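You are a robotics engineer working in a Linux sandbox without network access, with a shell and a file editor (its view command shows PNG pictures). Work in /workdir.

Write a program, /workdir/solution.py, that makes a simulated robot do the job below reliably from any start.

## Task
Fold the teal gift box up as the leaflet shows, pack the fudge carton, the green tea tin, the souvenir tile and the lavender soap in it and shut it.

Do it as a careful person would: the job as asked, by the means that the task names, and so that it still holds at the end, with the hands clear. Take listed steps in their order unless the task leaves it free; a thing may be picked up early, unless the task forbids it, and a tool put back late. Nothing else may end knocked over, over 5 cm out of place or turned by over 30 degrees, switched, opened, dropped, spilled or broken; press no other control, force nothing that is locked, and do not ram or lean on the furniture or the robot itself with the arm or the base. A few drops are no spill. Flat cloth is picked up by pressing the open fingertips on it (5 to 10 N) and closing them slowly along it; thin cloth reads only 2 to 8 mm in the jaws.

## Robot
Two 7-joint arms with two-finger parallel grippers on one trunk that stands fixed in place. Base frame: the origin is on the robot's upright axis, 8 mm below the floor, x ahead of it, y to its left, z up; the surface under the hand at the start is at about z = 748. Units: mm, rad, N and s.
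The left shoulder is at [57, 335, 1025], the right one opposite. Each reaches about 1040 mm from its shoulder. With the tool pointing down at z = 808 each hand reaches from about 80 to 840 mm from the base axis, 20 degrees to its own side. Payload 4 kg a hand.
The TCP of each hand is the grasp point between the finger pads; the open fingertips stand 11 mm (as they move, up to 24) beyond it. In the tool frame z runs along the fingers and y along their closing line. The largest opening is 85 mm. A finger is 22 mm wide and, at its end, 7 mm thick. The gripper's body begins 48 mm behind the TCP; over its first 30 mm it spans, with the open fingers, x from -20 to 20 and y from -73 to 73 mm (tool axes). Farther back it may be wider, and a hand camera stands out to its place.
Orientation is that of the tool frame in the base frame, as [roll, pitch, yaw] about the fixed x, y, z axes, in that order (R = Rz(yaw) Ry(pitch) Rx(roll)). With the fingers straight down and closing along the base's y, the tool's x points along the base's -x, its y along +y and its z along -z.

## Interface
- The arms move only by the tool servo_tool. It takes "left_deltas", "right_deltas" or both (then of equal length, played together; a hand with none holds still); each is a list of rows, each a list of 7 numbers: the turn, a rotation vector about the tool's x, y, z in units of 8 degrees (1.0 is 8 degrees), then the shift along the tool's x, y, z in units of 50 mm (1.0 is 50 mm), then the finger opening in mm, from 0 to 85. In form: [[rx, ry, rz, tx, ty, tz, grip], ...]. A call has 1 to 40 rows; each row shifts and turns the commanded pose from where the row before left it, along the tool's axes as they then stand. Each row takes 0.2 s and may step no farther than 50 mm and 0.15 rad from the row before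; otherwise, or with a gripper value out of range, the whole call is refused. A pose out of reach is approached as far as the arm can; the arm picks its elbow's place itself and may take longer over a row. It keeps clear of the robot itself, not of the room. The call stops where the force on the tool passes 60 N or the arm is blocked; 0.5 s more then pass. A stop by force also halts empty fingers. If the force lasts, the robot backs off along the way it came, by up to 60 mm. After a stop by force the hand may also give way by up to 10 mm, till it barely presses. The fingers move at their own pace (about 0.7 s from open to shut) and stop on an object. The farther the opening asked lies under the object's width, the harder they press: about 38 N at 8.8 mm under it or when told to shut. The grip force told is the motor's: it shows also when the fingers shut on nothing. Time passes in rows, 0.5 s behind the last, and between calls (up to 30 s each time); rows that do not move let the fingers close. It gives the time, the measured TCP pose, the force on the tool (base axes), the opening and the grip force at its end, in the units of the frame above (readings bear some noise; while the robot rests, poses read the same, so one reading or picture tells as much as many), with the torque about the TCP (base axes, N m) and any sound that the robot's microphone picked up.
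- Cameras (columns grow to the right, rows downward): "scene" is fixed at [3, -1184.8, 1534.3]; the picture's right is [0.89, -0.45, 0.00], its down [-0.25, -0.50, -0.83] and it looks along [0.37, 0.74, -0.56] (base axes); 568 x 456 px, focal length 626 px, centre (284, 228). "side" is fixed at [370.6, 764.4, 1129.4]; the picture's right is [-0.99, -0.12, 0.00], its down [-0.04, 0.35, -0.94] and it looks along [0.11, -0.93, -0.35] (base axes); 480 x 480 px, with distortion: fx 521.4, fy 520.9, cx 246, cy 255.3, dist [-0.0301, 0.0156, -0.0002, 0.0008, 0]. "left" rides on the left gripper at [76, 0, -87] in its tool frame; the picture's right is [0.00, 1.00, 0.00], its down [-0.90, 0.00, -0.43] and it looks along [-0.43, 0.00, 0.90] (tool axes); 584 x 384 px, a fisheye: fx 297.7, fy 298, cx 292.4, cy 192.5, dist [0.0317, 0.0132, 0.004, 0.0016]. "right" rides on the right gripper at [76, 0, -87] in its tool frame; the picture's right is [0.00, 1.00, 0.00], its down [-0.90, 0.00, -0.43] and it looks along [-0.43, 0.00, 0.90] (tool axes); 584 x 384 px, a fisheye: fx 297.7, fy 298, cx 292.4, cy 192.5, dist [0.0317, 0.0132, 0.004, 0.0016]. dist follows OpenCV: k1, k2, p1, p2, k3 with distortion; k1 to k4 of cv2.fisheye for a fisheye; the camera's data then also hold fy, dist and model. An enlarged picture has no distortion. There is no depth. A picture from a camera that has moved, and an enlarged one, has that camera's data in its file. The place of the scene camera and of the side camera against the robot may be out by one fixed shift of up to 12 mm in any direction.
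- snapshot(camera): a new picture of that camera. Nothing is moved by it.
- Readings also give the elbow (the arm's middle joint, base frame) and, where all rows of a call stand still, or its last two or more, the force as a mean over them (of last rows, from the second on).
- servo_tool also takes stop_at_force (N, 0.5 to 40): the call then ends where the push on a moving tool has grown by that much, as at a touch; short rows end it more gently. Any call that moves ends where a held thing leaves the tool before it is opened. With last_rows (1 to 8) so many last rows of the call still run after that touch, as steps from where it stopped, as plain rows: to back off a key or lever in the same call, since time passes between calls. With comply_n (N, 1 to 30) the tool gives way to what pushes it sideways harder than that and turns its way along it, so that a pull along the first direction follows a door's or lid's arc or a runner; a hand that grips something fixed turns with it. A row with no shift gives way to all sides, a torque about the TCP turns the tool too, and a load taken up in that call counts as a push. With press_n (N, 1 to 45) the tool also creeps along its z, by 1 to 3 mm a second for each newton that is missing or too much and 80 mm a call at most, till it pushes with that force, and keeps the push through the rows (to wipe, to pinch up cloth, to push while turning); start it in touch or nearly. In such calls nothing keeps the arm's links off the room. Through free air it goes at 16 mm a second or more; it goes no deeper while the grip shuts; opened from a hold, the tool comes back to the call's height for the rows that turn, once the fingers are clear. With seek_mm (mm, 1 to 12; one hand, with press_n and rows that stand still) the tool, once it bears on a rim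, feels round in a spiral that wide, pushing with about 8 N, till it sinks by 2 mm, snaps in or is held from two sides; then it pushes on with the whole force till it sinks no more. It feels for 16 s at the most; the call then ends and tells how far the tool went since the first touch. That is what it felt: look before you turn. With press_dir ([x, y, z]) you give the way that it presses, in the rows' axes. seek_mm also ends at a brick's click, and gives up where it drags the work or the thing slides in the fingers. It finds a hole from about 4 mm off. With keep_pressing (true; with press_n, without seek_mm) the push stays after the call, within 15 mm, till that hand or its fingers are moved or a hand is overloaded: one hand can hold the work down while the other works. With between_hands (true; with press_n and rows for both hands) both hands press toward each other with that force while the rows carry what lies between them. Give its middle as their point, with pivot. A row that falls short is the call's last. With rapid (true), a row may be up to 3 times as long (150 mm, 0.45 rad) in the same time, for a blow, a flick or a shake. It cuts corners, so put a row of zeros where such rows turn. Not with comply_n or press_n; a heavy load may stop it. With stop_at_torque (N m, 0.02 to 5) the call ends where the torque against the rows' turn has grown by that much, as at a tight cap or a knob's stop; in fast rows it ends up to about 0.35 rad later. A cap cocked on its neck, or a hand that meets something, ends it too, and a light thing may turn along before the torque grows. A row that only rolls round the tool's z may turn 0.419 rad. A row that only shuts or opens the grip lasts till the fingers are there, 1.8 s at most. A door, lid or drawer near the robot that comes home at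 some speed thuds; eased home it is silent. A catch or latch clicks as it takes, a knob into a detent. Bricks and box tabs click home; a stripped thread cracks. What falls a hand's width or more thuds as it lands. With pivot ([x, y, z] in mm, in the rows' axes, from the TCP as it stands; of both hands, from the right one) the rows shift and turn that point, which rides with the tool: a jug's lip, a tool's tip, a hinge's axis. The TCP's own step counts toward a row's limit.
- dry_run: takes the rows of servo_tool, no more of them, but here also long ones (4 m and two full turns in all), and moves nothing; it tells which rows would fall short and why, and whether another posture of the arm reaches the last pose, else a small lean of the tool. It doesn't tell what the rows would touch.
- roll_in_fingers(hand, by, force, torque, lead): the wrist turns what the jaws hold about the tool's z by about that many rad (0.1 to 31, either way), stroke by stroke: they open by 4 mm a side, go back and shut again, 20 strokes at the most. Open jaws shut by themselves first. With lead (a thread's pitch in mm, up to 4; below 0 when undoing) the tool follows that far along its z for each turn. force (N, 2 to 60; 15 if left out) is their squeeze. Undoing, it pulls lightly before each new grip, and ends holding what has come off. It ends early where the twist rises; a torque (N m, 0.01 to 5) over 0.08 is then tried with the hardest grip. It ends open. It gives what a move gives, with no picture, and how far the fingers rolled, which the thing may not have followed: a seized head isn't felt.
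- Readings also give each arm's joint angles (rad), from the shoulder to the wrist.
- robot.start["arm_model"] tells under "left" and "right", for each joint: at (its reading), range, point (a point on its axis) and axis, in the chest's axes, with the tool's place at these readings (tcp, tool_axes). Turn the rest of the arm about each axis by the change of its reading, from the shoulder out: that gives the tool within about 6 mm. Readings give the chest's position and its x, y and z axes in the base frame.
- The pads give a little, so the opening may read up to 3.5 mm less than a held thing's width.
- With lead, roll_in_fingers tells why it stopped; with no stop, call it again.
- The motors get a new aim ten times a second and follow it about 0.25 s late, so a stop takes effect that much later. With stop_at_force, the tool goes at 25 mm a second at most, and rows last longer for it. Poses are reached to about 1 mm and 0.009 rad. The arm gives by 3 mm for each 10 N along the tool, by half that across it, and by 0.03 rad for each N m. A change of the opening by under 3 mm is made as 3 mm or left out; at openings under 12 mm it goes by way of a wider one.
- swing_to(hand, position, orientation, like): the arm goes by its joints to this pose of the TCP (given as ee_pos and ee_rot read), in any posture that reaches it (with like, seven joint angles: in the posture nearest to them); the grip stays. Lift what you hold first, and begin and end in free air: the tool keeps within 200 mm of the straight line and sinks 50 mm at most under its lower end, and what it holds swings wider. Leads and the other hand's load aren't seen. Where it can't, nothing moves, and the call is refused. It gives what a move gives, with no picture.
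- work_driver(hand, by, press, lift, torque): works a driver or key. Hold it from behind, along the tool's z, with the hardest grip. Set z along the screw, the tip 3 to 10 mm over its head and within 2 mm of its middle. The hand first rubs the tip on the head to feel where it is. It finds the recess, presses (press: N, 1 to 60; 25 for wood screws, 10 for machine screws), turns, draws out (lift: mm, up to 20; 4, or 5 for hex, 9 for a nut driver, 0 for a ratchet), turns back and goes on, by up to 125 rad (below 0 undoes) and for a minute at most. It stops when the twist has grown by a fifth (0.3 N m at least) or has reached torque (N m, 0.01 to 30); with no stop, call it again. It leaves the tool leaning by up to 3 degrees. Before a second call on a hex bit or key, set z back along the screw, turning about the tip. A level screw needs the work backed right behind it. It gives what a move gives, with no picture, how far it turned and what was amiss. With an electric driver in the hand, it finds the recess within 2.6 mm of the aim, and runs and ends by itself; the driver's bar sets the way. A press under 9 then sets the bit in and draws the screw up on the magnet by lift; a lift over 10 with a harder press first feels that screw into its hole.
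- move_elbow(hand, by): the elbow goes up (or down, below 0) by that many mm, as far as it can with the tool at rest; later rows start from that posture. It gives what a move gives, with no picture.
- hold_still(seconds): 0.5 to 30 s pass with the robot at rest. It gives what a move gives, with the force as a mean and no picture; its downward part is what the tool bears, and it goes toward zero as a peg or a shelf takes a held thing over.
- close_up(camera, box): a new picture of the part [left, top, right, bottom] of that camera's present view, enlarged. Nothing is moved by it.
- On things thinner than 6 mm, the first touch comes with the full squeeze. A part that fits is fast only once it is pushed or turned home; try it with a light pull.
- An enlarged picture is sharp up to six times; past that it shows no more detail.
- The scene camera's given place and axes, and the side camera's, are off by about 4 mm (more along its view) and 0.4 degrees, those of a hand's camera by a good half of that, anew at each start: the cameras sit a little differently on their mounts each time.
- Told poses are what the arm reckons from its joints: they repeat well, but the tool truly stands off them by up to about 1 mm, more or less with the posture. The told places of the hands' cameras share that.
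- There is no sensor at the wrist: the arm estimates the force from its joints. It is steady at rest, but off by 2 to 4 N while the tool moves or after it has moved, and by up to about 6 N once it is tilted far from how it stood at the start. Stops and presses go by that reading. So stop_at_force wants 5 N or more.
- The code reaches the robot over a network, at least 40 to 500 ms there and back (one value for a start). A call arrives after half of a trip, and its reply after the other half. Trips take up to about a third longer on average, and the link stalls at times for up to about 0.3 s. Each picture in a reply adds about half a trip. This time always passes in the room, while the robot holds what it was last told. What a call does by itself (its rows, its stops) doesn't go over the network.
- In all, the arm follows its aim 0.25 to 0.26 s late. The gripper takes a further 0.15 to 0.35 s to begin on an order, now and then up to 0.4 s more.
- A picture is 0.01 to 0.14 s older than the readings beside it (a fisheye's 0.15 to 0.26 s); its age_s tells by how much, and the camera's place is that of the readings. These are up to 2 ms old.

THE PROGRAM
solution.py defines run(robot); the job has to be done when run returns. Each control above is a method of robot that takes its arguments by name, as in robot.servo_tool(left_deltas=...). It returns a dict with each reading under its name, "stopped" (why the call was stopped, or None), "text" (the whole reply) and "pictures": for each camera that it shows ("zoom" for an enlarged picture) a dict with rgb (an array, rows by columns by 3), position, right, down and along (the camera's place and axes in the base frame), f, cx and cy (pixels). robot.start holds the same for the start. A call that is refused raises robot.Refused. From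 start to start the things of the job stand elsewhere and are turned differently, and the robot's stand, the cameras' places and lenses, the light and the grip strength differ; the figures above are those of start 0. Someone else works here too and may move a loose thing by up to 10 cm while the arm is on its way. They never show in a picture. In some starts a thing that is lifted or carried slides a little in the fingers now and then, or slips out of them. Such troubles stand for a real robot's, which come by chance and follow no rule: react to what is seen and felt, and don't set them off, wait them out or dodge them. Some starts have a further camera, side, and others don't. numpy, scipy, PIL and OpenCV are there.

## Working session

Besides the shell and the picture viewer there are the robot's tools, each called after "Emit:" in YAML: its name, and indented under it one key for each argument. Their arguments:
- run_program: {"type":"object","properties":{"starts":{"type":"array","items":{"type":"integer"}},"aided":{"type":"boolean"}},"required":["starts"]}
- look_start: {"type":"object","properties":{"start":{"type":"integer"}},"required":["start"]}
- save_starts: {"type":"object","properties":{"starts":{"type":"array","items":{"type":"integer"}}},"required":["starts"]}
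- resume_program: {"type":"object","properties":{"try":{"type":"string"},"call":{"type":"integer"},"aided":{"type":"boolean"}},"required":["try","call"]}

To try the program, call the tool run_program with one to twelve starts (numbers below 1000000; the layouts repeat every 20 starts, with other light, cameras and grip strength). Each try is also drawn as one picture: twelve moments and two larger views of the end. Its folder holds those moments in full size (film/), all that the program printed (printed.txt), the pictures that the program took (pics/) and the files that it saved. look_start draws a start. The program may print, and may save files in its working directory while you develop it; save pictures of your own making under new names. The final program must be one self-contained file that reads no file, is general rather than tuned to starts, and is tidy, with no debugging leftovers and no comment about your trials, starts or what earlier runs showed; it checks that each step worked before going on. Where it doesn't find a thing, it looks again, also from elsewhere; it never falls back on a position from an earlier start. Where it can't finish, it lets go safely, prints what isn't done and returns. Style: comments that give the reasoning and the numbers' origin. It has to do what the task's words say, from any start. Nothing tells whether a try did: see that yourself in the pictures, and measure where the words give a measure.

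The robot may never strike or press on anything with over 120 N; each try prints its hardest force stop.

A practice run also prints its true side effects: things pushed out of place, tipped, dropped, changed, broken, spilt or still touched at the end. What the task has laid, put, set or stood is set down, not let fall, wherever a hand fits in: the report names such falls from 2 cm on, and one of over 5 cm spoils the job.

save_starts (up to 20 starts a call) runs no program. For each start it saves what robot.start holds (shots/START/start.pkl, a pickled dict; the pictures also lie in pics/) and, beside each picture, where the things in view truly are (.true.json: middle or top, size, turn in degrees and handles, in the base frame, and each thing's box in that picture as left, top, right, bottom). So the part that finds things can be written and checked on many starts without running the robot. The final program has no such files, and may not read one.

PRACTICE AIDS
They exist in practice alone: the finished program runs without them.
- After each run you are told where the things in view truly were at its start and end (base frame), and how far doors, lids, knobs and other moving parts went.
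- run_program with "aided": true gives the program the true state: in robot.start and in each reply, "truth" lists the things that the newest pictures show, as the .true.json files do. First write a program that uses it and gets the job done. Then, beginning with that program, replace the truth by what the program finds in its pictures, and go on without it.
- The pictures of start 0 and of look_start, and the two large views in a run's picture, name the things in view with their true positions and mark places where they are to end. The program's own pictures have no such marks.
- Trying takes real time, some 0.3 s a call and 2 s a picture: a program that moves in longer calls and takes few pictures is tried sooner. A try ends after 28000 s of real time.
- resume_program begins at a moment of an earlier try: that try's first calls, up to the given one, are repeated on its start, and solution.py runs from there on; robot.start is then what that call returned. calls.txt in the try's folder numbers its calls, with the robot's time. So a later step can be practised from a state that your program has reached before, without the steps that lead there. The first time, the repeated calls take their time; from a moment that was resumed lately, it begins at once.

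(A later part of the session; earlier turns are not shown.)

```bash
cd /workdir && cat src/a_model.py src/c_arms.py
```

```text
"""Fold the teal gift box as its leaflet shows, pack the four gifts in it and shut it.

The blank is first slid to where both arms reach all round it. Then, in the leaflet's order: sides, front ears,
front wall, inner wall with its tabs, back ears, back wall and lid, wings and flap, packing, shutting.
Creased card springs back to about 0.6 of its fold, so a panel that has to stand by itself is folded to some
150 degrees and held there for a few seconds.

Box frame: origin under the middle of the base, y towards the lid, x towards the robot, z up. Where the lid lies
to the robot's left the frame is mirrored and the arms swap parts, so one set of moves serves both ways round.
Lengths are in mm, angles in degrees, forces in N.
"""
import collections
import contextlib
import copy
import functools
import itertools
import re

import cv2
import numpy as np
from scipy.optimize import least_squares, minimize
from scipy.spatial.transform import Rotation

HANDS = ("left", "right")
SIDE = {"left": 1, "right": -1}
OTHER = {"left": "right", "right": "left"}
UP = np.array([0.0, 0.0, 1.0])


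class Failed(Exception):
    """A step did not work and cannot be mended."""


def repeated(failure, tries=3):
    """Has a step, which tells whether it has worked, done again till it has."""
    def decorate(step):
        def insist(*arguments):
            if not any(step(*arguments) for _ in range(tries)):
                raise Failed(failure.format(*arguments[1:]))
        return insist
    return decorate


def sin(angle):
    return np.sin(np.radians(angle))


def cos(angle):
    return np.cos(np.radians(angle))


def wrap(angle, period=360):
    return (angle + period / 2) % period - period / 2


def rotation(vector):
    """Matrix of a rotation vector given in degrees."""
    return cv2.Rodrigues(np.radians(np.asarray(vector, float)))[0]


def grid(xs, ys, z):
    x, y = np.meshgrid(xs, ys, indexing="ij")
    return np.stack([x, y, np.full(x.shape, float(z))], -1)


def rounded_rectangle(u, v, half_u, half_v, radius):
    """Signed distance from the outline of a rectangle with round corners."""
    a, b = np.abs(u) - half_u + radius, np.abs(v) - half_v + radius
    return np.hypot(np.maximum(a, 0), np.maximum(b, 0)) + np.minimum(np.maximum(a, b), 0) - radius


# ---------------------------------------------------------------------------------------------------- the box

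# The blank as measured in enlarged pictures: half the base, the walls' height, the lid's length, the thickness.
HALF_X, HALF_Y, WALL, LID, CARD = 91.5, 86.5, 55.0, 163.0, 3.0


def symmetric(half):
    return np.array(half + [(-x, y) for x, y in reversed(half)], float)


def cut_blank():
    """Each panel as (panel it hangs on, point on its crease, crease direction, outline when flat)."""
    panels = {
        "base": (None, None, None, symmetric([(91.5, -86.5), (91.5, 86.5)])),
        "front wall": ("base", (0, -86.5), (-1, 0), symmetric([(93, -86.5), (93, -141.5)])),
        "wall top": ("front wall", (0, -141.5), (-1, 0), symmetric([(89, -141.5), (89, -148.1)])),
        "inner wall": ("wall top", (0, -148.1), (-1, 0), symmetric(
            [(89, -148.1), (86.3, -201.8), (67, -201.8), (66, -204.8), (34, -204.8), (33, -201.8)])),
        "back wall": ("base", (0, 86.5), (1, 0), symmetric([(91, 86.5), (91, 141.5)])),
        "lid": ("back wall", (0, 141.5), (1, 0), symmetric([(87, 141.5), (87, 304.5)])),
        "flap": ("lid", (0, 304.5), (1, 0), symmetric([(82, 304.5), (70, 350.5)])),
    }
    side = np.array([(91.5, -83.3), (146.5, -83.3), (146.5, 83.3), (91.5, 83.3)])
    ear = np.array([(94.5, 83.3), (145, 83.3), (145, 124), (135.5, 143), (94.5, 143)])
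    wing = np.array([(87, 297), (133, 280), (133, 200), (124, 181), (114, 166), (105, 156), (96, 150), (87, 148.0)])
    for name, sx in (("far", -1), ("near", 1)):
        panels[f"{name} side"] = ("base", (sx * 91.5, 0), (0, -sx), side * (sx, 1))
        panels[f"{name} front ear"] = (f"{name} side", (0, -83.3), (-1, 0), ear * (sx, -1))
        panels[f"{name} back ear"] = (f"{name} side", (0, 83.3), (1, 0), ear * (sx, 1))
        panels[f"{name} wing"] = ("lid", (sx * 87, 0), (0, -sx), wing * (sx, 1))
    return panels


def along_outline(outline, spacing=6.0):
    """Evenly spaced points on an outline, corners left out, each with its outward direction."""
    turning = np.sign(cv2.contourArea(outline.astype(np.float32), oriented=True))
    points, outward = [], []
    for a, b in zip(outline, np.roll(outline, -1, 0)):
        length = np.linalg.norm(b - a)
        count = int(length / spacing)
        for k in range(count):
            points.append([*(a + (b - a) * (k + 0.5) / count), CARD / 2])
            outward.append(np.array([b[1] - a[1], a[0] - b[0], 0]) * turning / length)
    return np.array(points), np.array(outward)


def subdivided(outline):
    """An outline in short pieces, since a fisheye bends straight edges."""
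    ends = zip(outline, np.roll(outline, -1, 0))
    points = np.vstack([np.linspace(a, b, int(np.linalg.norm(b - a) / 20) + 1, endpoint=False) for a, b in ends])
    return np.column_stack([points, np.full(len(points), CARD / 2)])


PANELS = cut_blank()
EDGES = {name: along_outline(panel[3]) for name, panel in PANELS.items()}
OUTLINES = {name: subdivided(panel[3]) for name, panel in PANELS.items()}
END = {-1: "far", 1: "near"}


class Box:
    """Where the box stands and how far each crease is folded, as far as is known."""

    def __init__(self, x, y, z, heading):
        self.state = dict.fromkeys(PANELS, 0.0)
        self.state.update(x=x, y=y, z=z, heading=heading)    # heading: the way from the base to the lid
        self.mirrored = bool(sin(heading) > 0)

    def varied(self, changes):
        other = copy.copy(self)
        other.state = {**self.state, **changes}
        return other

    @property
    def origin(self):
        return np.array([self.state[key] for key in "xyz"], float)

    @property
    def axes(self):
        return rotation(UP * (self.state["heading"] - 90)) * (-1 if self.mirrored else 1, 1, 1)

    def to_world(self, points):
        return self.origin + np.asarray(points, float) @ self.axes.T

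    def to_box(self, points):
        return (np.asarray(points, float) - self.origin) @ self.axes

    def placings(self):
        """For each panel the turn and shift that take its points from the flat blank to the robot's frame."""
        placed = {"base": (self.axes, self.origin)}
        for name, (parent, point, direction, _) in PANELS.items():
            if parent:
                fold = rotation(np.array([*direction, 0]) * self.state[name])
                point = np.array([*point, CARD / 2])
                turn, shift = placed[parent]
                placed[name] = (turn @ fold, shift + turn @ (point - fold @ point))
        return placed

    def distance(self, other):
        """How far the ends of the blank lie from those of another, at the most."""
        ends = grid([0], (-150, 300), 0)
        return np.linalg.norm((self.to_world(ends) - other.to_world(ends))[..., :2], axis=-1).max()

    def wall_gap(self, points):
        """How far outside the base points of the robot's frame are, seen from above; below 0 inside it."""
        x, y, _ = np.moveaxis(self.to_box(points), -1, 0)
        return rounded_rectangle(x, y, HALF_X, HALF_Y, 0)

    def ground(self, point):
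        """The point of the table, or of the base, under a point."""
        return np.array([point[0], point[1], self.state["z"] + CARD * (self.wall_gap(point) < 0)])

    def outlines(self):
        return [OUTLINES[name] @ turn.T + shift for name, (turn, shift) in self.placings().items()]


# ---------------------------------------------------------------------------------------------------- the arms

Pose = collections.namedtuple("Pose", "position axes grip")
FINGER_SIDE = np.array([-11.0, 0, 0])    # a finger is 22 mm wide; this is its side away from the camera
SHOULDER = {hand: np.array([57.0, 335 * SIDE[hand], 1025]) for hand in HANDS}
WRIST = 333    # from the fingertips to the wrist, by the arm model
REACH = (270, 712)    # from the shoulder to the wrist, some 20 mm inside what the elbow's stops allow


class Dropped(Exception):
    """What a hand carried has left its fingers."""


def tip_length(opening):
    """How far the fingertips stand beyond the TCP: 24 mm shut and 11 mm open, on links of 57 mm."""
    return np.sqrt(57.15 ** 2 - (opening / 2 - 5.3) ** 2) - 32.9


def attitude(camera, towards=0.0, lean=0.0):
    """Tool axes with the fingers down and the camera on the side of one bearing, leaning towards another."""
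    return rotation(np.array([-sin(towards), cos(towards), 0]) * lean) @ rotation(UP * camera) * (1, -1, -1)


def tips_at(point, axes, opening):
    return Pose(np.asarray(point, float) - axes[:, 2] * tip_length(opening), axes, opening)


def within_reach(hand, pose):
    """The pose leaned about its fingertips, if need be, till the wrist is 8 mm inside the elbow's stops."""
    tips, axes = pose.position + pose.axes[:, 2] * tip_length(pose.grip), pose.axes
    for _ in range(6):
        arm = tips - axes[:, 2] * (WRIST - tip_length(0) + tip_length(pose.grip)) - SHOULDER[hand]
        length = np.linalg.norm(arm)
        excess = length - np.clip(length, 252, 727)
        axes = rotation(np.cross(axes[:, 2], arm / length) * np.degrees(excess / WRIST)) @ axes
    return tips_at(tips, axes, pose.grip)


def nearer_hand(point):
    return "left" if point[1] > 0 else "right"


def bearing(vector):
    return np.degrees(np.arctan2(vector[1], vector[0]))


def twist_and_lean(hand, axes):
    """An attitude as three numbers that can be blended without winding the last joint through its end stop."""
    lean = np.cross(-UP, axes[:, 2])
    size = np.linalg.norm(lean)
    lean *= np.degrees(np.arctan2(size, -axes[2, 2])) / max(size, 1e-12)
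    middle = -45 * SIDE[hand]    # the forearm points about this way; the stop lies opposite
    return np.array([lean[0], lean[1], middle + wrap(bearing(rotation(-lean) @ axes[:, 0]) - middle)])


def blend(hand, start, end, count):
    """count poses from just after start to end."""
    attitudes = np.linspace(twist_and_lean(hand, start.axes), twist_and_lean(hand, end.axes), count + 1)
    return [Pose(position, rotation((x, y, 0)) @ attitude(twist), end.grip)
            for position, (x, y, twist) in zip(np.linspace(start.position, end.position, count + 1), attitudes)][1:]


def row(start, end):
    turn = np.degrees(Rotation.from_matrix(start.axes.T @ end.axes).as_rotvec())
    return [*(turn / 8).tolist(), *((end.position - start.position) @ start.axes / 50).tolist(), float(end.grip)]


class Arms:
    """Moves by poses. The arms are springy (some 1.5 N a mm), so a push is given by aiming beyond the contact."""

    def __init__(self, robot):
        self.robot, self.reading = robot, robot.start
        self.aim = {hand: self.pose(hand)._replace(grip=85) for hand in HANDS}
        self.mounts = collections.defaultdict(lambda: np.zeros(6))

    def pose(self, hand):
        axes = Rotation.from_euler("xyz", self.reading[f"{hand}_ee_rot"]).as_matrix()
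        return Pose(np.array(self.reading[f"{hand}_ee_pos"], float), axes, self.reading[f"{hand}_width"])

    def tips(self, hand):
        pose = self.pose(hand)
        return pose.position + pose.axes[:, 2] * tip_length(pose.grip)

    def give(self, hand):
        """How far the hand is held off its aim."""
        return self.pose(hand).position - self.aim[hand].position

    def picture(self, camera):
        return Picture(self.robot.snapshot(camera=camera)["pictures"][camera], self.mounts[camera])

    def wait(self, seconds):
        self.reading = self.robot.hold_still(seconds=seconds)

    def swing(self, hand, pose, like):
        angles = Rotation.from_matrix(pose.axes).as_euler("xyz").tolist()
        self.reading = self.robot.swing_to(hand=hand, position=pose.position.tolist(), orientation=angles, like=like)
        self.aim[hand] = pose._replace(grip=self.aim[hand].grip)

    def move(self, paths, step=40.0, turn=8.0, rest=0, holding=lambda: True, **options):
        """Takes each hand through its poses, by at most step mm and turn degrees a row, then rests for some rows."""
        tracks = {hand: [self.aim[hand]] for hand in paths}
        for index in range(max(map(len, paths.values()))):
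            ends = {hand: within_reach(hand, path[min(index, len(path) - 1)]) for hand, path in paths.items()}
            count = 1
            for hand, end in ends.items():
                poses = tracks[hand][-1:] + blend(hand, tracks[hand][-1], end, 8)
                rows = 8 * np.array([row(*pair) for pair in zip(poses, poses[1:])])
                count = max(count, np.linalg.norm(rows[:, :3], axis=1).max() * 8 / turn,
                            np.linalg.norm(rows[0, 3:6]) * 50 / step)
            for hand, end in ends.items():
                tracks[hand] += blend(hand, tracks[hand][-1], end, int(np.ceil(count - 1e-3)))
        tracks = {hand: track[1:] + track[-1:] * rest for hand, track in tracks.items()}
        while all(tracks.values()):
            deltas = {f"{hand}_deltas": [row(*pair) for pair in zip([self.aim[hand]] + track, track[:40])]
                      for hand, track in tracks.items()}
            self.reading = self.robot.servo_tool(**deltas, **options)
            stopped = self.reading["stopped"]
            if not stopped:
                self.aim.update({hand: track[:40][-1] for hand, track in tracks.items()})
                tracks = {hand: track[40:] for hand, track in tracks.items()}
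                continue
            found = re.search(r"row (\d+)", stopped)
            done = int(found.group(1)) if found else 40
            # After a stop, both hands aim at where they are.
            self.aim.update({hand: track[:done][-1] for hand, track in tracks.items()})
            self.aim = {hand: self.pose(hand)._replace(grip=self.aim[hand].grip) for hand in HANDS}
            if "as was asked" in stopped:
                return
            if "left the tool" not in stopped:
                raise Failed(f"an arm was stopped: {stopped}")
            if not holding():
                raise Dropped
            # The robot also stops when card that merely lay against both fingers comes off them: go on from there.
            tracks = {hand: track[done:] and blend(hand, self.aim[hand], track[done], 4) + track[done + 1:]
                      for hand, track in tracks.items()}

    def travel(self, paths, rest=1, **options):
        """A move through free air, which has to arrive. Where it ends corrects the aim, which the rows only add up."""
        self.move(paths, rest=rest, **options)
        for hand in paths:
            if np.linalg.norm(self.give(hand)) > 16:
                raise Failed(f"the {hand} hand did not get where it was sent")
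            if rest:
                self.aim[hand] = self.aim[hand]._replace(position=self.aim[hand].position + 0.6 * self.give(hand))

    def set_grip(self, hand, opening):
        """Opens or shuts the fingers where they are, and gives the opening that they reach."""
        self.move({hand: [self.aim[hand]._replace(grip=opening)]}, rest=1)
        return self.pose(hand).grip

    def holds_card(self, hand):
        return 1.5 < self.pose(hand).grip < 8    # the card is 3 mm thick, and reads more across a crease

    def raised(self, hand, height, grip=None):
        """The pose straight above the hand with its TCP no lower than height."""
        aim = self.aim[hand]
        position = np.maximum(self.pose(hand).position, (-np.inf, -np.inf, height))
        return Pose(position, aim.axes, aim.grip if grip is None else grip)
```

```bash
cd /workdir && cat src/b_vision.py src/d_table.py
```

```text
# ---------------------------------------------------------------------------------------------------- seeing

PLACE = {"x": 15, "y": 15, "heading": 5}    # how far the box may have crept between two looks
SEEN = 0.66    # a gift's print matches by 0.7 or more, anything else by less than this
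STILL_THERE = 0.5    # under a glare, this much will do for a gift that lies just where it was


class Picture:
    """One camera picture. Its mount (shift and turn in the camera's axes) corrects the camera's told place."""

    def __init__(self, data, mount):
        self.data, self.mount = data, mount
        self.position = np.array(data["position"], float)
        self.axes = np.array([data["right"], data["down"], data["along"]], float).T
        self.rgb = cv2.GaussianBlur(np.asarray(data["rgb"], np.float32), (0, 0), 0.6)
        red, green, blue = np.moveaxis(self.rgb, -1, 0)
        # Colour ratios hold in light and shade: teal reads about 0.35, wood 0.3, the robot's greys under 0.1.
        cyan = np.minimum(green, blue)
        self.tealness = (cyan - red) / (cyan + red + 20)
        self.teal = (self.tealness > 0.13) & (blue < 1.35 * green) & (green < 1.35 * blue)
        self.warmth = (red - blue) / (red + blue + 20)
        self.wood = (self.warmth > max(0.12, np.percentile(self.warmth, 85) - 0.16)) & (red > green)
        self.evidence = np.where(self.teal, 1, np.where(self.wood, -1, -0.1)).astype(np.float32)
        self.contrast = cyan - red

    def project(self, points):
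        """Pixel (column, row) of points in the robot's frame, by OpenCV's lens models."""
        local = ((points - self.position) @ self.axes - self.mount[:3]) @ rotation(self.mount[3:])
        x, y, z = np.moveaxis(local, -1, 0)
        k = self.data.get("dist")
        if self.data.get("model") == "fisheye":
            radius = np.hypot(x, y) + 1e-9
            angle = np.arctan2(radius, z)
            scale = angle * np.polyval([*k[::-1], 1], angle ** 2) / radius
            u, v = x * scale, y * scale
        else:
            u, v = x / np.maximum(z, 1), y / np.maximum(z, 1)
            if k is not None:
                r2 = np.minimum(u * u + v * v, 1.5)
                scale = np.polyval([k[4], k[1], k[0], 1], r2)
                u, v = u * scale, v * scale
        focal = self.data["f"]
        return np.stack([self.data["cx"] + focal * u, self.data["cy"] + self.data.get("fy", focal) * v], -1) - 0.5

    def read(self, layer, points):
        """Values of one of this picture's layers at a table of points; 0 outside the picture."""
        return sample(layer, self.project(points))

    def silhouette(self, box):
        mask = np.zeros(self.teal.shape, np.uint8)
        for outline in box.outlines():
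            corners = np.clip(self.project(outline), -3000, 3000)
            cv2.fillPoly(mask, [np.int32(np.round(corners * 8))], 1, shift=3)
        return mask


def sample(layer, pixels):
    pixels = np.clip(pixels, -9, 9000).astype(np.float32)
    return cv2.remap(np.asarray(layer, np.float32), pixels[..., 0], pixels[..., 1], cv2.INTER_LINEAR)


def agreement(box, pictures):
    """How much teal, less how much bare table, the pictures show where this box would be."""
    return sum(float(picture.evidence[picture.silhouette(box) > 0].sum()) for picture in pictures)


def likeliest(box, pictures, changes):
    """The box with that one of these changes that suits the pictures best."""
    return max((box.varied(change) for change in changes), key=lambda each: agreement(each, pictures))


def follow_box(box, pictures):
    """The box shifted and turned, in ever smaller steps, onto the teal in the pictures."""
    steps = [np.array(signs) * list(PLACE.values()) for signs in itertools.product((0, -1, 1), repeat=3)]
    for size in (2, 1, 0.5):
        place = None
        while place != [box.state[key] for key in PLACE]:
            place = [box.state[key] for key in PLACE]
            box = likeliest(box, pictures, [dict(zip(PLACE, place + size * step)) for step in steps])
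    return box


def ear_angle(box, picture, name):
    """An ear's fold, told by its brown cut edge with teal on both sides; 0 if that shows nowhere over the box."""
    edge = np.linspace(*PANELS[name][3][1:3], 30)[10:]
    lines = np.array([[(*point, CARD / 2 + aside) for point in edge] for aside in (-6, 0, 6)])

    def contrast(angle):
        turn, shift = box.varied({name: angle}).placings()[name]
        before, on, behind = picture.read(picture.tealness, lines @ turn.T + shift).mean(1)
        return min(before, behind) - on

    angle = max(range(40, 131, 2), key=contrast)
    return angle if contrast(angle) > 0.1 else 0    # a cut edge gives some 0.35, a crease 0.03


def find_blank(pictures, table):
    """The flat blank's rough place: its shape is tried at every turn on a map of the table top."""
    cell, radius = 5, 75
    points = grid(np.arange(-100, 1200, cell), np.arange(-900, 900, cell), table + CARD)
    seen = np.array([picture.read(picture.evidence, points) for picture in pictures])
    teal_map = (seen.sum(0) / np.maximum(np.abs(seen).sum(0), 1)).astype(np.float32)
    best, found = 0.45, None    # the right place scores 0.7 or more
    for heading in range(-180, 180, 4):
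        shape = np.zeros((2 * radius + 1,) * 2, np.float32)
        for outline in Box(0, 0, 0, heading).outlines():
            cv2.fillPoly(shape, [np.int32(np.round(outline[:, 1::-1] / cell + radius))], 1)
        pattern = 2 * shape - cv2.dilate(shape, np.ones((9, 9)))
        scores = cv2.matchTemplate(teal_map, pattern / np.abs(pattern).sum(), cv2.TM_CCORR)
        row, column = np.unravel_index(scores.argmax(), scores.shape)
        if scores[row, column] > best:
            best, found = scores[row, column], Box(*points[row + radius, column + radius, :2], table, heading)
    return found


def match_edges(box, picture, reach):
    """Where the box's outline against the table really runs, within reach pixels of where it is expected.

    Gives, by panel, the outline points on the flat blank, their outward directions and the pixels found.
    """
    mask = cv2.morphologyEx(picture.silhouette(box), cv2.MORPH_CLOSE, np.ones((5, 5))).astype(np.float32)
    offsets = np.arange(-reach - 3, reach + 3.01, 0.5)
    matches = {}
    for name, (turn, shift) in box.placings().items():
        points, outward = EDGES[name]
        # Cut edges are brown, so the teal outline is that of the face that is turned to the camera.
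        ray = picture.position - (turn @ points.mean(0) + shift)
        facing = turn[:, 2] @ ray / np.linalg.norm(ray)
        if abs(facing) < 0.15:
            continue
        points = points + UP * np.sign(facing) * CARD / 2
        pixels = picture.project(points @ turn.T + shift)
        along = picture.project((points + np.cross(outward, UP)) @ turn.T + shift) - pixels
        beyond = picture.project((points + outward) @ turn.T + shift) - pixels
        normals = along[:, ::-1] * (1, -1) / (np.linalg.norm(along, axis=1, keepdims=True) + 1e-9)
        normals *= np.sign((normals * beyond).sum(1, keepdims=True))
        lines = pixels[:, None] + offsets[:, None] * normals[:, None]
        contrast, evidence = sample(picture.contrast, lines), sample(picture.evidence, lines)
        # An edge is the steepest fall in colour with teal 3 px (6 samples) before it and wood 3 px behind it.
        falls = (contrast[:, 4:-8] - contrast[:, 8:-4]) * (evidence[:, :-12] > 0.5) * (evidence[:, 12:] < -0.7)
        weights = np.maximum(falls - 0.7 * falls.max(1, keepdims=True), 0)
        weights *= np.abs(np.arange(falls.shape[1]) - falls.argmax(1)[:, None]) < 5
        distances = weights @ offsets[6:-6] / (weights.sum(1) + 1e-9)
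        good = (falls.max(1) > 10) & (sample(mask, lines)[:, offsets >= 2.5].max(1) < 0.5)
        if good.any():
            matches[name] = (points[good], normals[good], (pixels + distances[:, None] * normals)[good])
    return matches


def fit_box(box, pictures, spreads, reaches=(14, 6, 3), mounts=()):
    """Fits the values named in spreads (how far each may be off), and any camera mounts given, to the outline.

    Gives the fitted box and the number of outline points that lie within a pixel of it.
    """
    keys = list(spreads)
    # The mounts' spread is the told one: a good 2 mm and 0.2 degrees.
    spread = np.array([*spreads.values(), *[2, 2, 2, 0.25, 0.25, 0.25] * len(mounts)], float)
    expected = np.array([*(box.state[key] for key in keys), *np.zeros(6 * len(mounts))])
    values = np.concatenate([expected[:len(keys)], *mounts])

    def apply(values):
        for mount, new in zip(mounts, values[len(keys):].reshape(-1, 6)):
            mount[:] = new
        return box.varied(dict(zip(keys, values)))

    def misses(values, matched):
        placed = apply(values).placings()
        result = [np.zeros(0)]
        for picture, matches in matched:
            if matches:
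                points = np.vstack([match[0] @ placed[name][0].T + placed[name][1] for name, match in matches.items()])
                normals, found = (np.vstack([match[k] for match in matches.values()]) for k in (1, 2))
                result.append(((picture.project(points) - found) * normals).sum(1))
        return np.concatenate(result)

    def residuals(values, matched, tolerance):
        miss = misses(values, matched)
        robust = np.sign(miss) * tolerance * np.sqrt(np.log1p((miss / tolerance) ** 2))
        return np.concatenate([robust, (values - expected) / spread])

    for reach in reaches:
        matched = [(picture, match_edges(apply(values), picture, reach)) for picture in pictures]
        values = least_squares(residuals, values, x_scale=spread, args=(matched, reach / 4), max_nfev=12).x
    return apply(values), int((np.abs(misses(values, matched)) < 1).sum())


def lettering(u, v, word, length, height, weight):
    """1 on the strokes of a word that fills length by height round the origin, else 0."""
    sheet = np.zeros((120, 1200), np.uint8)
    cv2.putText(sheet, word, (20, 80), cv2.FONT_HERSHEY_TRIPLEX, 2, 255, weight)
    left, top, wide, high = cv2.boundingRect(sheet)
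    return sample(sheet, np.stack([left + (0.5 + u / length) * wide, top + (0.5 - v / height) * high], -1)) / 255


def detail(image):
    """An image without its smooth swells of shade and glare."""
    return image - cv2.GaussianBlur(image, (0, 0), 2.5)


# The print on each gift's top, as brightness over (along, across) in mm from its middle.
def fudge_print(u, v):
    frame = np.abs(rounded_rectangle(u, v, 38.8, 17.4, 5)) < 0.6
    small_print = (np.abs(u) < 28) & (np.abs(v + 9.7) < 2)
    return 1 - 0.7 * frame - 0.7 * lettering(u, v - 4.5, "FUDGE", 55, 11.5, 6) - 0.25 * small_print


def tin_print(u, v):
    words = lettering(u, v - 4, "GREEN", 26, 5.5, 5) + lettering(u, v + 4, "TEA", 15, 5.5, 5)
    return 0.3 + 0.7 * (np.abs(np.hypot(u, v) - 20.6) < 0.6) + 0.7 * words


def tile_print(u, v):
    far, near = np.maximum(np.abs(u), np.abs(v)), np.minimum(np.abs(u), np.abs(v))
    flower = (np.hypot(far - 6.7, near) < 4.8) | (far < 4)
    return 1 - 0.75 * ((np.abs(far - 22.3) < 1.1) | (far + near < 19) & ~flower) - 0.25 * (np.hypot(u, v) < 3.2)


def soap_print(u, v):
    words = lettering(u, v - 5, "LAVENDER", 46, 6.5, 4) + lettering(u, v + 6.3, "soap", 24, 9, 4)
    return 0.5 + 0.5 * (rounded_rectangle(u, v, 28, 14.3, 8) < 0) - 0.6 * words


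class Gift:
    """A thing to pack. A good grip on it repeats every grip_period degrees; hue holds on a share of its top."""

    def __init__(self, name, size, drawing, grip_period, berth, share, hue):
        self.name, self.drawing, self.grip_period, self.berth = name, drawing, grip_period, berth
        self.length, self.width, self.height = size
        self.share, self.hue = share, hue
        self.place, self.turn = None, 0.0    # the middle of its underside, the direction of its length

    def distance(self, u, v):
        radius = self.width / 2 if self.grip_period < 90 else 2
        return rounded_rectangle(u, v, self.length / 2, self.width / 2, radius)

    def gap(self, points):
        """How far points of the robot's frame are from it, seen from above."""
        u, v, _ = np.moveaxis((points - self.place) @ rotation(UP * self.turn), -1, 0)
        return self.distance(u, v)

    def corners(self):
        half = np.array([self.length, self.width, 0]) / 2
        return self.place + (grid((-1, 0, 1), (-1, 1), 0).reshape(-1, 3) * half) @ rotation(UP * self.turn).T

    @functools.lru_cache(maxsize=512)
    def pattern(self, turn, cell, blur):
        """The turned print as a camera would blur it, and the top's extent, on a square of cells."""
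        count = int(np.hypot(self.length, self.width) / 2 / cell)
        steps = (np.arange(3 * (2 * count + 1)) - 3 * count - 1) * cell / 3
        u, v, _ = np.moveaxis(grid(steps, steps, 0) @ rotation(UP * turn), -1, 0)
        drawn = cv2.GaussianBlur(self.drawing(u, v).astype(np.float32), (0, 0), 3 * blur / cell)
        return drawn[1::3, 1::3], self.distance(u, v)[1::3, 1::3] < -blur

    def sight(self, picture, middle, radius):
        """Finds it again within radius of middle. Gives how far off it was (mm and degrees together), or None."""
        score, place, turn = self.search(picture, middle, radius)
        if score < STILL_THERE:
            return None
        off = np.linalg.norm(place - self.place) + abs(wrap(turn - self.turn, self.grip_period))
        if score < SEEN and off > 8:
            return None
        self.place, self.turn = place, turn
        return off

    def search(self, picture, middle, radius):
        """Best match of the print within radius of middle (at the underside's height): score, place and turn."""
        top = np.asarray(middle) + UP * self.height
        steps = np.arange(-radius - 50, radius + 50.0)
        colours = cv2.GaussianBlur(picture.read(picture.rgb, top + grid(steps, steps, 0)), (0, 0), 0.9)[::2, ::2]
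        view = detail(colours[..., 0] + colours[..., 1])
        right_hue = cv2.blur(np.float32(self.hue(*np.moveaxis(colours, -1, 0))), (21, 21)) > 0.75 * self.share
        candidates = []
        for turn in np.arange(0, 360, 7.5):
            drawn, mask = self.pattern(turn, 2.0, 1.5)
            drawn, rim = (detail(drawn) - detail(drawn)[mask].mean()) * mask, len(mask) // 2
            total, squares = (cv2.matchTemplate(layer, np.float32(mask), cv2.TM_CCORR) for layer in (view, view ** 2))
            # A floor of a few grey levels under the spread keeps the wood's faint grain from scoring.
            spread = np.sqrt(np.maximum(squares - total ** 2 / mask.sum(), 0) + 16 * mask.sum())
            scores = cv2.matchTemplate(view, drawn / np.linalg.norm(drawn), cv2.TM_CCORR) / spread
            scores *= right_hue[rim:-rim, rim:-rim]
            index = np.unravel_index(scores.argmax(), scores.shape)
            candidates.append((scores[index], *steps[::2][np.array(index) + rim], turn))
        best = [(x, y, turn) for score, x, y, turn in sorted(candidates)[-4:] if score > 0.3]
        if self.place is not None and np.abs(self.place - middle).max() < radius:
            best.append((*(self.place - top)[:2], self.turn))
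        results = [self.refine(picture, top + (x, y, 0), turn) for x, y, turn in best]
        return max(results, key=lambda result: result[0], default=(0, None, None))

    def refine(self, picture, top, turn):
        # The drawn print is true to about a millimetre, so a sharper picture is blurred that far.
        pixel = np.linalg.norm(top - picture.position) / picture.data["f"]
        blur = round(max(1.1, pixel), 1)
        brightness = cv2.GaussianBlur(picture.rgb[..., :2].sum(-1), (0, 0), np.sqrt(max((blur / pixel) ** 2 - 1, 0.01)))
        drawn, mask = self.pattern(0, 1.0, blur)
        steps = np.arange(len(mask)) - len(mask) // 2
        points = grid(steps, steps, 0)[mask]
        # Glare lies over a glossy top as a smooth swell, which is taken out before comparing.
        slopes = np.linalg.qr(np.polynomial.polynomial.polyvander2d(*points[:, :2].T / 40, (3, 2)))[0]
        drawn = drawn[mask] - slopes @ (drawn[mask] @ slopes)

        def laid(change):
            return top + (change[0], change[1], 0) + points[None] @ rotation(UP * (turn + change[2])).T

        def misfit(change):
            seen = picture.read(brightness, laid(change))[0]
            seen = seen - slopes @ (seen @ slopes)
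            return -(seen @ drawn) / np.linalg.norm(drawn) / np.sqrt(seen @ seen + 16 * len(seen))

        simplex = np.vstack([np.zeros(3), np.diag([1.5, 1.5, 3])])
        best = minimize(misfit, simplex[0], method="Nelder-Mead", options=dict(initial_simplex=simplex, xatol=0.05))
        right_hue = self.hue(*picture.read(picture.rgb, laid(best.x))[0].T).mean() > self.share
        return -best.fun * right_hue, top + (best.x[0], best.x[1], -self.height), turn + best.x[2]


def list_gifts():
    """The gifts, each with its berth (x, y) in the box.

    They lie in two columns with their length along y. That leaves a finger's room between the columns, the
    knuckles clear of the sides, and 10 mm at the walls for the wings and the flap.
    """
    return [
        Gift("fudge carton", (85, 42, 20), fudge_print, 180, (36, -23), 0.8,
             lambda r, g, b: (r > 1.08 * g) & (g > b) & (r > 50)),
        Gift("green tea tin", (52, 52, 21), tin_print, 15, (-31, -33), 0.65, lambda r, g, b: (g > r) & (g > b + 5)),
        Gift("souvenir tile", (50, 50, 16), tile_print, 90, (32, 49), 0.3, lambda r, g, b: b > 0.9 * r),
        Gift("lavender soap", (70, 44, 20), soap_print, 180, (-35, 34), 0.2, lambda r, g, b: (r > g) & (b > g + 15)),
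    ]


# ---------------------------------------------------------------------------------------------------- the table

# Room round the blank, in the box frame: what it sweeps when slid, and where fingers come down when it is folded.
SLIDING_ROOM = symmetric([(103, -220), (160, -155), (160, 155), (148, 295), (85, 365)])
FOLDING_ROOM = symmetric([(110, -255), (168, -160), (192, -30), (192, 30), (168, 160), (155, 300), (95, 375)])
BLANK_MIDDLE = np.array([0.0, 75, 0])


def part_way(start, end, share):
    """The blank on its way between two places, turning about its middle."""
    turn = wrap(end.state["heading"] - start.state["heading"])
    moved = start.varied({"heading": start.state["heading"] + share * turn})
    middle = (1 - share) * start.to_world(BLANK_MIDDLE) + share * end.to_world(BLANK_MIDDLE)
    x, y, _ = middle - moved.axes @ BLANK_MIDDLE
    return moved.varied({"x": x, "y": y})


def in_the_way(points, start, end, margin=0):
    """Whether any of these points lies in the room needed to slide the blank from start to end and fold it there."""
    rooms = [(end, FOLDING_ROOM)] + [(part_way(start, end, share), SLIDING_ROOM) for share in (0, 0.35, 0.7)]
    return any(cv2.pointPolygonTest(np.float32(room), (float(x), float(y)), True) > -margin
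               for box, room in rooms for x, y, _ in box.to_box(points))


class Table:
    """A map of the table top: what was seen as wood, or holds the blank or a gift. The rest is floor or obstacle."""

    CELL, CORNER = 5, np.array([100, -800])

    def __init__(self, pictures, blank, gifts):
        xs, ys = (np.arange(low, high, self.CELL) for low, high in zip(self.CORNER, (1000, 800)))
        self.points = grid(xs, ys, blank.state["z"])
        free = np.uint8(np.max([picture.read(picture.wood, self.points) for picture in pictures], 0) > 0.9)
        for outline in blank.outlines():
            cv2.fillPoly(free, [self.cells(outline)[:, ::-1].copy()], 1)
        for gift in gifts:
            free[gift.gap(self.points) < 15] = 1
        free = cv2.medianBlur(free, 5)
        self.inset = self.measure_inset(pictures)
        self.room = np.clip(self.inset, 0, cv2.distanceTransform(free, cv2.DIST_L2, 5) * self.CELL)
        # What is not table beyond the blank's line is the leaflet on its stand, or the wall; both stand high.
        low = free | np.uint8(self.points[..., 0] < 560)
        self.headroom = cv2.distanceTransform(low, cv2.DIST_L2, 5) * self.CELL

    def measure_inset(self, pictures):
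        """How far each point lies inside the table's near edge and its ends.

        In a warm light the floor passes for wood, but the edges still show as long, straight steps in colour.
        """
        warmth = np.max([picture.read(picture.warmth, self.points) for picture in pictures], 0)
        slopes = np.stack(np.gradient(cv2.GaussianBlur(warmth, (0, 0), 1)), -1)

        def edge(inward, farthest):
            """The length of the longest step up across this bearing, and how far beyond it each point lies."""
            normal = (cos(inward), sin(inward))
            beyond = self.points[..., :2] @ normal
            steps = np.clip(slopes @ normal / 0.04, -1, 1) * self.CELL    # wood is some 0.15 warmer than the floor
            lengths, lines = np.histogram(beyond, np.arange(-1000, farthest, self.CELL), weights=steps)
            return lengths.max(), beyond - lines[lengths.argmax()] - self.CELL / 2

        skew = max(np.arange(-20, 20.1, 0.5), key=lambda each: edge(each, 560)[0])
        edges = [edge(skew, 560), edge(skew + 90, -420), edge(skew - 90, -420)]
        return np.min([inset for length, inset in edges if length > 200], 0, initial=1000)

    def cells(self, points):
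        cells = np.round((np.asarray(points)[..., :2] - self.CORNER) / self.CELL)
        return np.int32(np.clip(cells, 0, np.array(self.points.shape[:2]) - 1))

    def lack(self, layer, points, wanted):
        """By how much, in all, points have less than the wanted room."""
        cells = self.cells(points)
        return float(np.maximum(wanted - layer[cells[..., 0], cells[..., 1]], 0).sum())

    def work_place(self, blank, gifts):
        """Where to fold: square to the robot, on the table, clear of the leaflet, with few gifts to move first."""
        hand = HANDS[blank.mirrored]
        side = SIDE[hand]
        candidates = []
        for x, y, skew in itertools.product(range(410, 551, 10), range(-30, 131, 10), range(-12, 13, 4)):
            place = blank.varied({"x": x, "y": side * y, "heading": skew - 90 * side})
            # Both arms have most to spare 480 mm out; the farther out, the nearer to the folding arm it has to be.
            cost = ((x - 480) / 35) ** 2 + ((y - 65 - 0.7 * (x - 480)) / 30) ** 2 + (skew / 5) ** 2
            cost += self.lack(self.room, place.to_world(grid((-90, 90), (-87, 87, 300), 0)), 20)
            cost += self.lack(self.headroom, place.to_world(grid([-165], (-110, -40, 40, 110), 0)), 40) / 3
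            cost += self.lack(self.headroom, place.to_world(grid([-135], (200, 290), 0)), 50) / 3
            half_way = part_way(blank, place, 0.5)
            cost += self.lack(self.headroom, half_way.to_world(grid([-140], (-140, 70, 280), 0)), 15) / 3
            # The folding arm's wrist is farthest out, and nearest in, at the lid's wings.
            far, near = np.linalg.norm(place.to_world([(-250, -145, 420), (240, -110, 445)]) - SHOULDER[hand], axis=1)
            cost += (max(far - REACH[1], 0) + max(REACH[0] + 20 - near, 0)) / 2
            # The finger that lifts the near side must not catch on the table's edge.
            rim = self.inset[tuple(self.cells(place.to_world(grid((138, 168), [0], 0))).T)] > 0
            candidates.append((cost + 4 * (rim.any() and not rim.all()), place))
        best = sorted(candidates, key=lambda candidate: candidate[0])[:150]
        return min(best, key=lambda each: each[0] + 2 * sum(in_the_way(g.corners(), blank, each[1]) for g in gifts))[1]

    def spare_place(self, gift, hand, others, start, end):
        """The nearest free spot for a gift, in easy reach and out of the blank's way from start to end."""
        spots = self.points[::3, ::3].reshape(-1, 3)
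        for spot in spots[np.argsort(np.linalg.norm(spots - gift.place, axis=1))]:
            if (280 < np.linalg.norm((spot - SHOULDER[hand])[:2]) < 660 and spot[1] * SIDE[hand] > 120
                    and not self.lack(self.room, spot, 60) and not self.lack(self.headroom, spot, 100)
                    and all(other.gap(spot) > 80 for other in others) and not in_the_way([spot], start, end, 60)):
                return spot
        raise Failed(f"there is no free place to set the {gift.name} aside")
```

```bash
cd /workdir && cat dev/tail.py; cat tmp/load.py; cat tmp/pk.py; cat build.sh
```

```text
# ================= development wrapper (not part of the final program)
import builtins, sys, pickle, glob, traceback
np.set_printoptions(suppress=True, precision=1, linewidth=220)
def print(*a):
    if __name__ == 'lib': return builtins.print(*a)
    with open('log.txt', 'a') as f: builtins.print(*a, file=f)
DEV = dict(T={}, n=0, job=None, hist=[], pics=[], seen={})
def short(k): return ''.join(w[0] for w in k.split())
def tname(k):
    job = DEV['job']; m = job.box is not None and job.box.mirrored
    k = k.replace('teal gift box ', '').replace('lid wing', 'wing').replace('lid flap', 'flap')
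    return k.replace('left', 'near' if m else 'far').replace('right', 'far' if m else 'near')
class Spy:
    def __init__(s, robot): s.r = robot; s.start = robot.start; s.Refused = robot.Refused; s.note(robot.start)
    def note(s, r):
        for t in r.get('truth') or []: DEV['T'][t['name']] = t
        for l in r.get('text', '').split('\n'):
            if l.startswith(('heard', 'stopped')) or 'reach' in l or 'limit' in l: print('   NOTE', l[:150]); DEV['stop'] = l.startswith('stopped')
        return r
    def __getattr__(s, k):
        def call(**kw): DEV['n'] += 1; return s.note(getattr(s.r, k)(**kw))
        return call
def where():
    fs = [f for f in traceback.extract_stack() if hasattr(Job, f.name) and f.name not in ('look', 'locate', '__init__')]
    return f'{fs[-1].name}:{fs[-1].lineno}' if fs else ''
def boxerr(box):
    b = DEV['T'].get('teal gift box')
    if not b or box is None: return ''
    e = box.to_box([*b['centre'][:2], b['foot_top_z'][0]])
    return 'true(%.0f,%.0f,%.0f %.1f°%s)' % (*e, wrap(b['yaw'] + 90 - box.state['heading']), ' t%d' % b['tilt'] if b['tilt'] else '')
def angles():
    o = ''
    for k, v in sorted(DEV['T'].items()):
        if 'now' in v and abs(v['now'] - DEV['seen'].get(k, 0)) > 1.2: DEV['seen'][k] = v['now']; o += f" {short(tname(k)) if 'wing' not in k else tname(k)[0] + 'W'}={v['now']:.0f}"
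    return o
_move = Arms.move
def move(self, paths, **kw):
    try: _move(self, paths, **kw)
    finally:
        box = DEV['job'].box; t = ''
        if __name__ == 'lib': self.robot.r.flush(where(), box)
        elif box is not None:
            for h in (HANDS if DEV.pop('stop', 0) else paths): t += ' %s %.0f,%.0f,%.0f g%.0f,%.0f,%.0f F%.0f,%.0f,%.0f w%.1f/%.0f' % (h[0], *box.to_box(self.tips(h)), *(self.give(h) @ box.axes), *(np.array(self.reading[h + '_contact_force']) @ box.axes), self.pose(h).grip, self.reading[h + '_finger_force'])
            print(f"#{DEV['n']} {self.reading['time']:.0f}s {where()}{t} |{angles()} {boxerr(box)}".replace('-0,', '0,').replace('-0 ', '0 '))
Arms.move = move
_picture = Arms.picture
def picture(self, camera):
    p = _picture(self, camera); job = DEV['job']
    if __name__ != 'lib':
        pickle.dump(dict(data=p.data, mount=p.mount.copy(), where=where(), T=dict(DEV['T']), state=job.box and dict(job.box.state), cam=camera), open('p%03d.pkl' % DEV['n'], 'wb'))
    return p
Arms.picture = picture
_fit = fit_box
def fit_box(box, pictures, spreads, *a, **kw):
    b, n = _fit(box, pictures, spreads, *a, **kw)
    print(f"  FIT #{DEV['n']} {where()} n={n}", ' '.join(f'{short(k)}={b.state[k]:.1f}' for k in spreads), boxerr(b), angles(), *kw.get('mounts', ()))
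    return b, n
_search = Gift.search
def search(self, picture, middle, radius):
    r = _search(self, picture, middle, radius); t = DEV['T'].get(self.name)
    if r[0] > .5 or radius < 200: print(f'  SEE {self.name} r{radius} {r[0]:.2f}', r[1], 'true', t and r[0] and np.array([*t['centre'][:2], t['foot_top_z'][0]]) - r[1])
    return r
Gift.search = search
_ear = ear_angle
def ear_angle(*a):
    r = _ear(*a); print('  EAR', a[2], r); return r
_lik = likeliest
def likeliest(box, pictures, changes):
    if 'x' not in changes[0] and any('wing' in k or 'flap' in k for c in changes for k in c): print('  LIK', [(*c.items(), round(agreement(box.varied(c), pictures))) for c in changes], angles())
    return _lik(box, pictures, changes)
def key(r): return (round(r['time'], 1), tuple(r['left_ee_pos']), tuple(r['right_ee_pos']))
def run(robot):
    job = DEV['job'] = Job(Spy(robot)); first = 0; arms = job.arms
    if robot.start['time'] > 0:
        for f in sorted(glob.glob('/workdir/runs/*/steps.pkl'))[::-1]:
            v = [v for k, v in pickle.load(open(f, 'rb')) if k[1:] == key(robot.start)[1:] and abs(k[0] - robot.start['time']) < 4]
            if v:
                first, DEV['n'], aim, mounts, state, gifts, table, T = v[0]; DEV['T'] = {**T, **DEV['T']}
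                arms.aim = {h: Pose(*p) for h, p in aim.items()}; arms.mounts.update(mounts)
                job.box = Box(0, 0, 0, state['heading']).varied(state); job.front, job.back = HANDS[::-1] if job.box.mirrored else HANDS
                for g, (p, t) in zip(job.gifts, gifts): g.place, g.turn = p, t
                job.table = Table.__new__(Table); job.table.__dict__.update(table); job.work_place = job.box.varied(table.get('wp', {})); print('restored', f, first); break
        else: return print('no saved state')
    for i, (name, step) in enumerate(job.steps()):
        if i < first or i > LAST: continue
        print(f"== STEP {i} {name} after call {DEV['n']} t={arms.reading['time']:.0f}")
        try: step()
        except (Failed, robot.Refused) as e:
            print('FAILED', name, e)
            if __name__ != 'lib':
                for c in ('scene', 'left', 'right'): arms.picture(c)
                print(angles(), arms.reading['left_joint angles'], arms.reading['right_joint angles'])
            return
        except Exception: return print('CRASH', traceback.format_exc())
        if __name__ == 'lib': continue
        DEV['hist'].append((key(arms.reading), (i + 1, DEV['n'], {h: tuple(p) for h, p in arms.aim.items()}, {k: v.copy() for k, v in arms.mounts.items()}, dict(job.box.state), [(g.place, g.turn) for g in job.gifts], {**job.table.__dict__, 'wp': job.work_place.state if job.work_place else {}}, dict(DEV['T']))))
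        pickle.dump(DEV['hist'], open('steps.pkl', 'wb'))
    print('DONE', f"t={arms.reading['time']:.0f} call {DEV['n']}")
import glob,pickle,sys,numpy as np,cv2
ns={'__name__':'lib'}; exec(''.join(open(f).read() for f in sorted(glob.glob('/workdir/src/*.py'))),ns); globals().update({k:v for k,v in ns.items() if k[0]!='_'})
np.set_printoptions(suppress=True,precision=1,linewidth=200)
def load(f):
    d=pickle.load(open(f,'rb')); p=Picture(d['data'],d['mount']); s=d['state']
    box=s and Box(0,0,0,s['heading']).varied(s); m=box is not None and box.mirrored
    A={k.replace('teal gift box ','').replace('lid wing','wing').replace('lid flap','flap').replace('left','near' if m else 'far').replace('right','far' if m else 'near'):v['now'] for k,v in d['T'].items() if 'now' in v}
    return d,p,box,A
def pics(pat,where):
    for f in sorted(glob.glob(f'/workdir/runs/{pat}/p*.pkl')):
        d=pickle.load(open(f,'rb'))
        if d['where'].split(':')[0] in where: yield (f,*load(f))
import sys,pickle,os
from PIL import Image, ImageDraw
out,cols,scale=sys.argv[1],int(sys.argv[2]),float(sys.argv[3]); fs=sys.argv[4:]
ims=[]
for f in fs:
    d=pickle.load(open(f,'rb')); i=Image.fromarray(d['data']['rgb'].astype('uint8')); i=i.resize((int(i.width*scale),int(i.height*scale)),Image.LANCZOS)
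    ImageDraw.Draw(i).text((3,3),f[5:-4]+' '+d['where'],fill=(255,255,0)); ims.append(i)
w=max(i.width for i in ims);h=max(i.height for i in ims); W=Image.new('RGB',(w*cols,h*((len(ims)+cols-1)//cols)))
for k,i in enumerate(ims): W.paste(i,((k%cols)*w,(k//cols)*h))
W.save(out)
#!/bin/bash
# ./build.sh        -> final program ;  ./build.sh N -> with dev wrapper, runs steps 0..N
cd /workdir; cat src/*.py > solution.py
[ -n "$1" ] && { cat dev/tail.py; echo "LAST = $1"; } >> solution.py
python3 -m py_compile solution.py
```

```bash
cd /workdir && grep -n "SEE\|FAIL" runs/031_start121/log.txt | head -30; ls runs/031_start121/*.pkl; python3 tmp/pk.py tmp/m.png 2 1.3 runs/031_start121/p011.pkl runs/031_start121/p013.pkl
```

```text
3:  SEE fudge carton r380 0.51 [ 515.  -208.9  740. ] true [-71.  459.9   2. ]
4:  SEE fudge carton r380 0.86 [445. 252. 740.] true [-1. -1.  2.]
5:  SEE green tea tin r380 0.90 [637.3 410.6 740. ] true [0.7 0.4 2. ]
6:  SEE souvenir tile r380 0.58 [294.3  72.  740. ] true [434.7 310.    2. ]
7:  SEE souvenir tile r380 0.97 [728.9 381.5 740. ] true [0.1 0.5 2. ]
8:  SEE lavender soap r380 0.96 [ 514.3 -342.   740. ] true [-0.3  1.   2. ]
12:  SEE fudge carton r130 0.84 [444.6 251.8 740. ] true [-0.6 -0.8  2. ]
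14:  SEE fudge carton r30 0.00 [452.3 247.  740. ] true 0.0
16:  SEE fudge carton r130 0.86 [444.5 252.  740. ] true [-0.5 -1.   2. ]
18:  SEE fudge carton r30 0.37 [452.6 247.2 740. ] true [-8.6  3.8  2. ]
20:  SEE fudge carton r130 0.85 [444.6 251.8 740. ] true [-0.6 -0.8  2. ]
22:  SEE fudge carton r30 0.36 [452.3 247.1 740. ] true [-8.3  3.9  2. ]
24:  SEE fudge carton r130 0.85 [444.8 251.5 740. ] true [-0.8 -0.5  2. ]
26:  SEE fudge carton r30 0.00 [415.5 255.3 740. ] true 0.0
28:  SEE fudge carton r130 0.84 [444.3 251.5 740. ] true [-0.3 -0.5  2. ]
30:  SEE fudge carton r30 0.37 [452.5 246.9 740. ] true [-8.5  4.1  2. ]
32:  SEE fudge carton r130 0.86 [444.6 252.  740. ] true [-0.6 -1.   2. ]
34:  SEE fudge carton r30 0.36 [452.2 246.9 740. ] true [-8.2  4.1  2. ]
35:FAILED laying the blank ready the fudge carton cannot be picked up
runs/031_start121/p004.pkl
runs/031_start121/p005.pkl
runs/031_start121/p007.pkl
runs/031_start121/p008.pkl
runs/031_start121/p011.pkl
runs/031_start121/p013.pkl
runs/031_start121/p015.pkl
runs/031_start121/p017.pkl
runs/031_start121/p019.pkl
runs/031_start121/p021.pkl
runs/031_start121/p023.pkl
runs/031_start121/p025.pkl
runs/031_start121/p027.pkl
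runs/031_start121/p029.pkl
runs/031_start121/p031.pkl
runs/031_start121/p033.pkl
runs/031_start121/p034.pkl
runs/031_start121/p035.pkl
runs/031_start121/p036.pkl
runs/031_start121/steps.pkl
```

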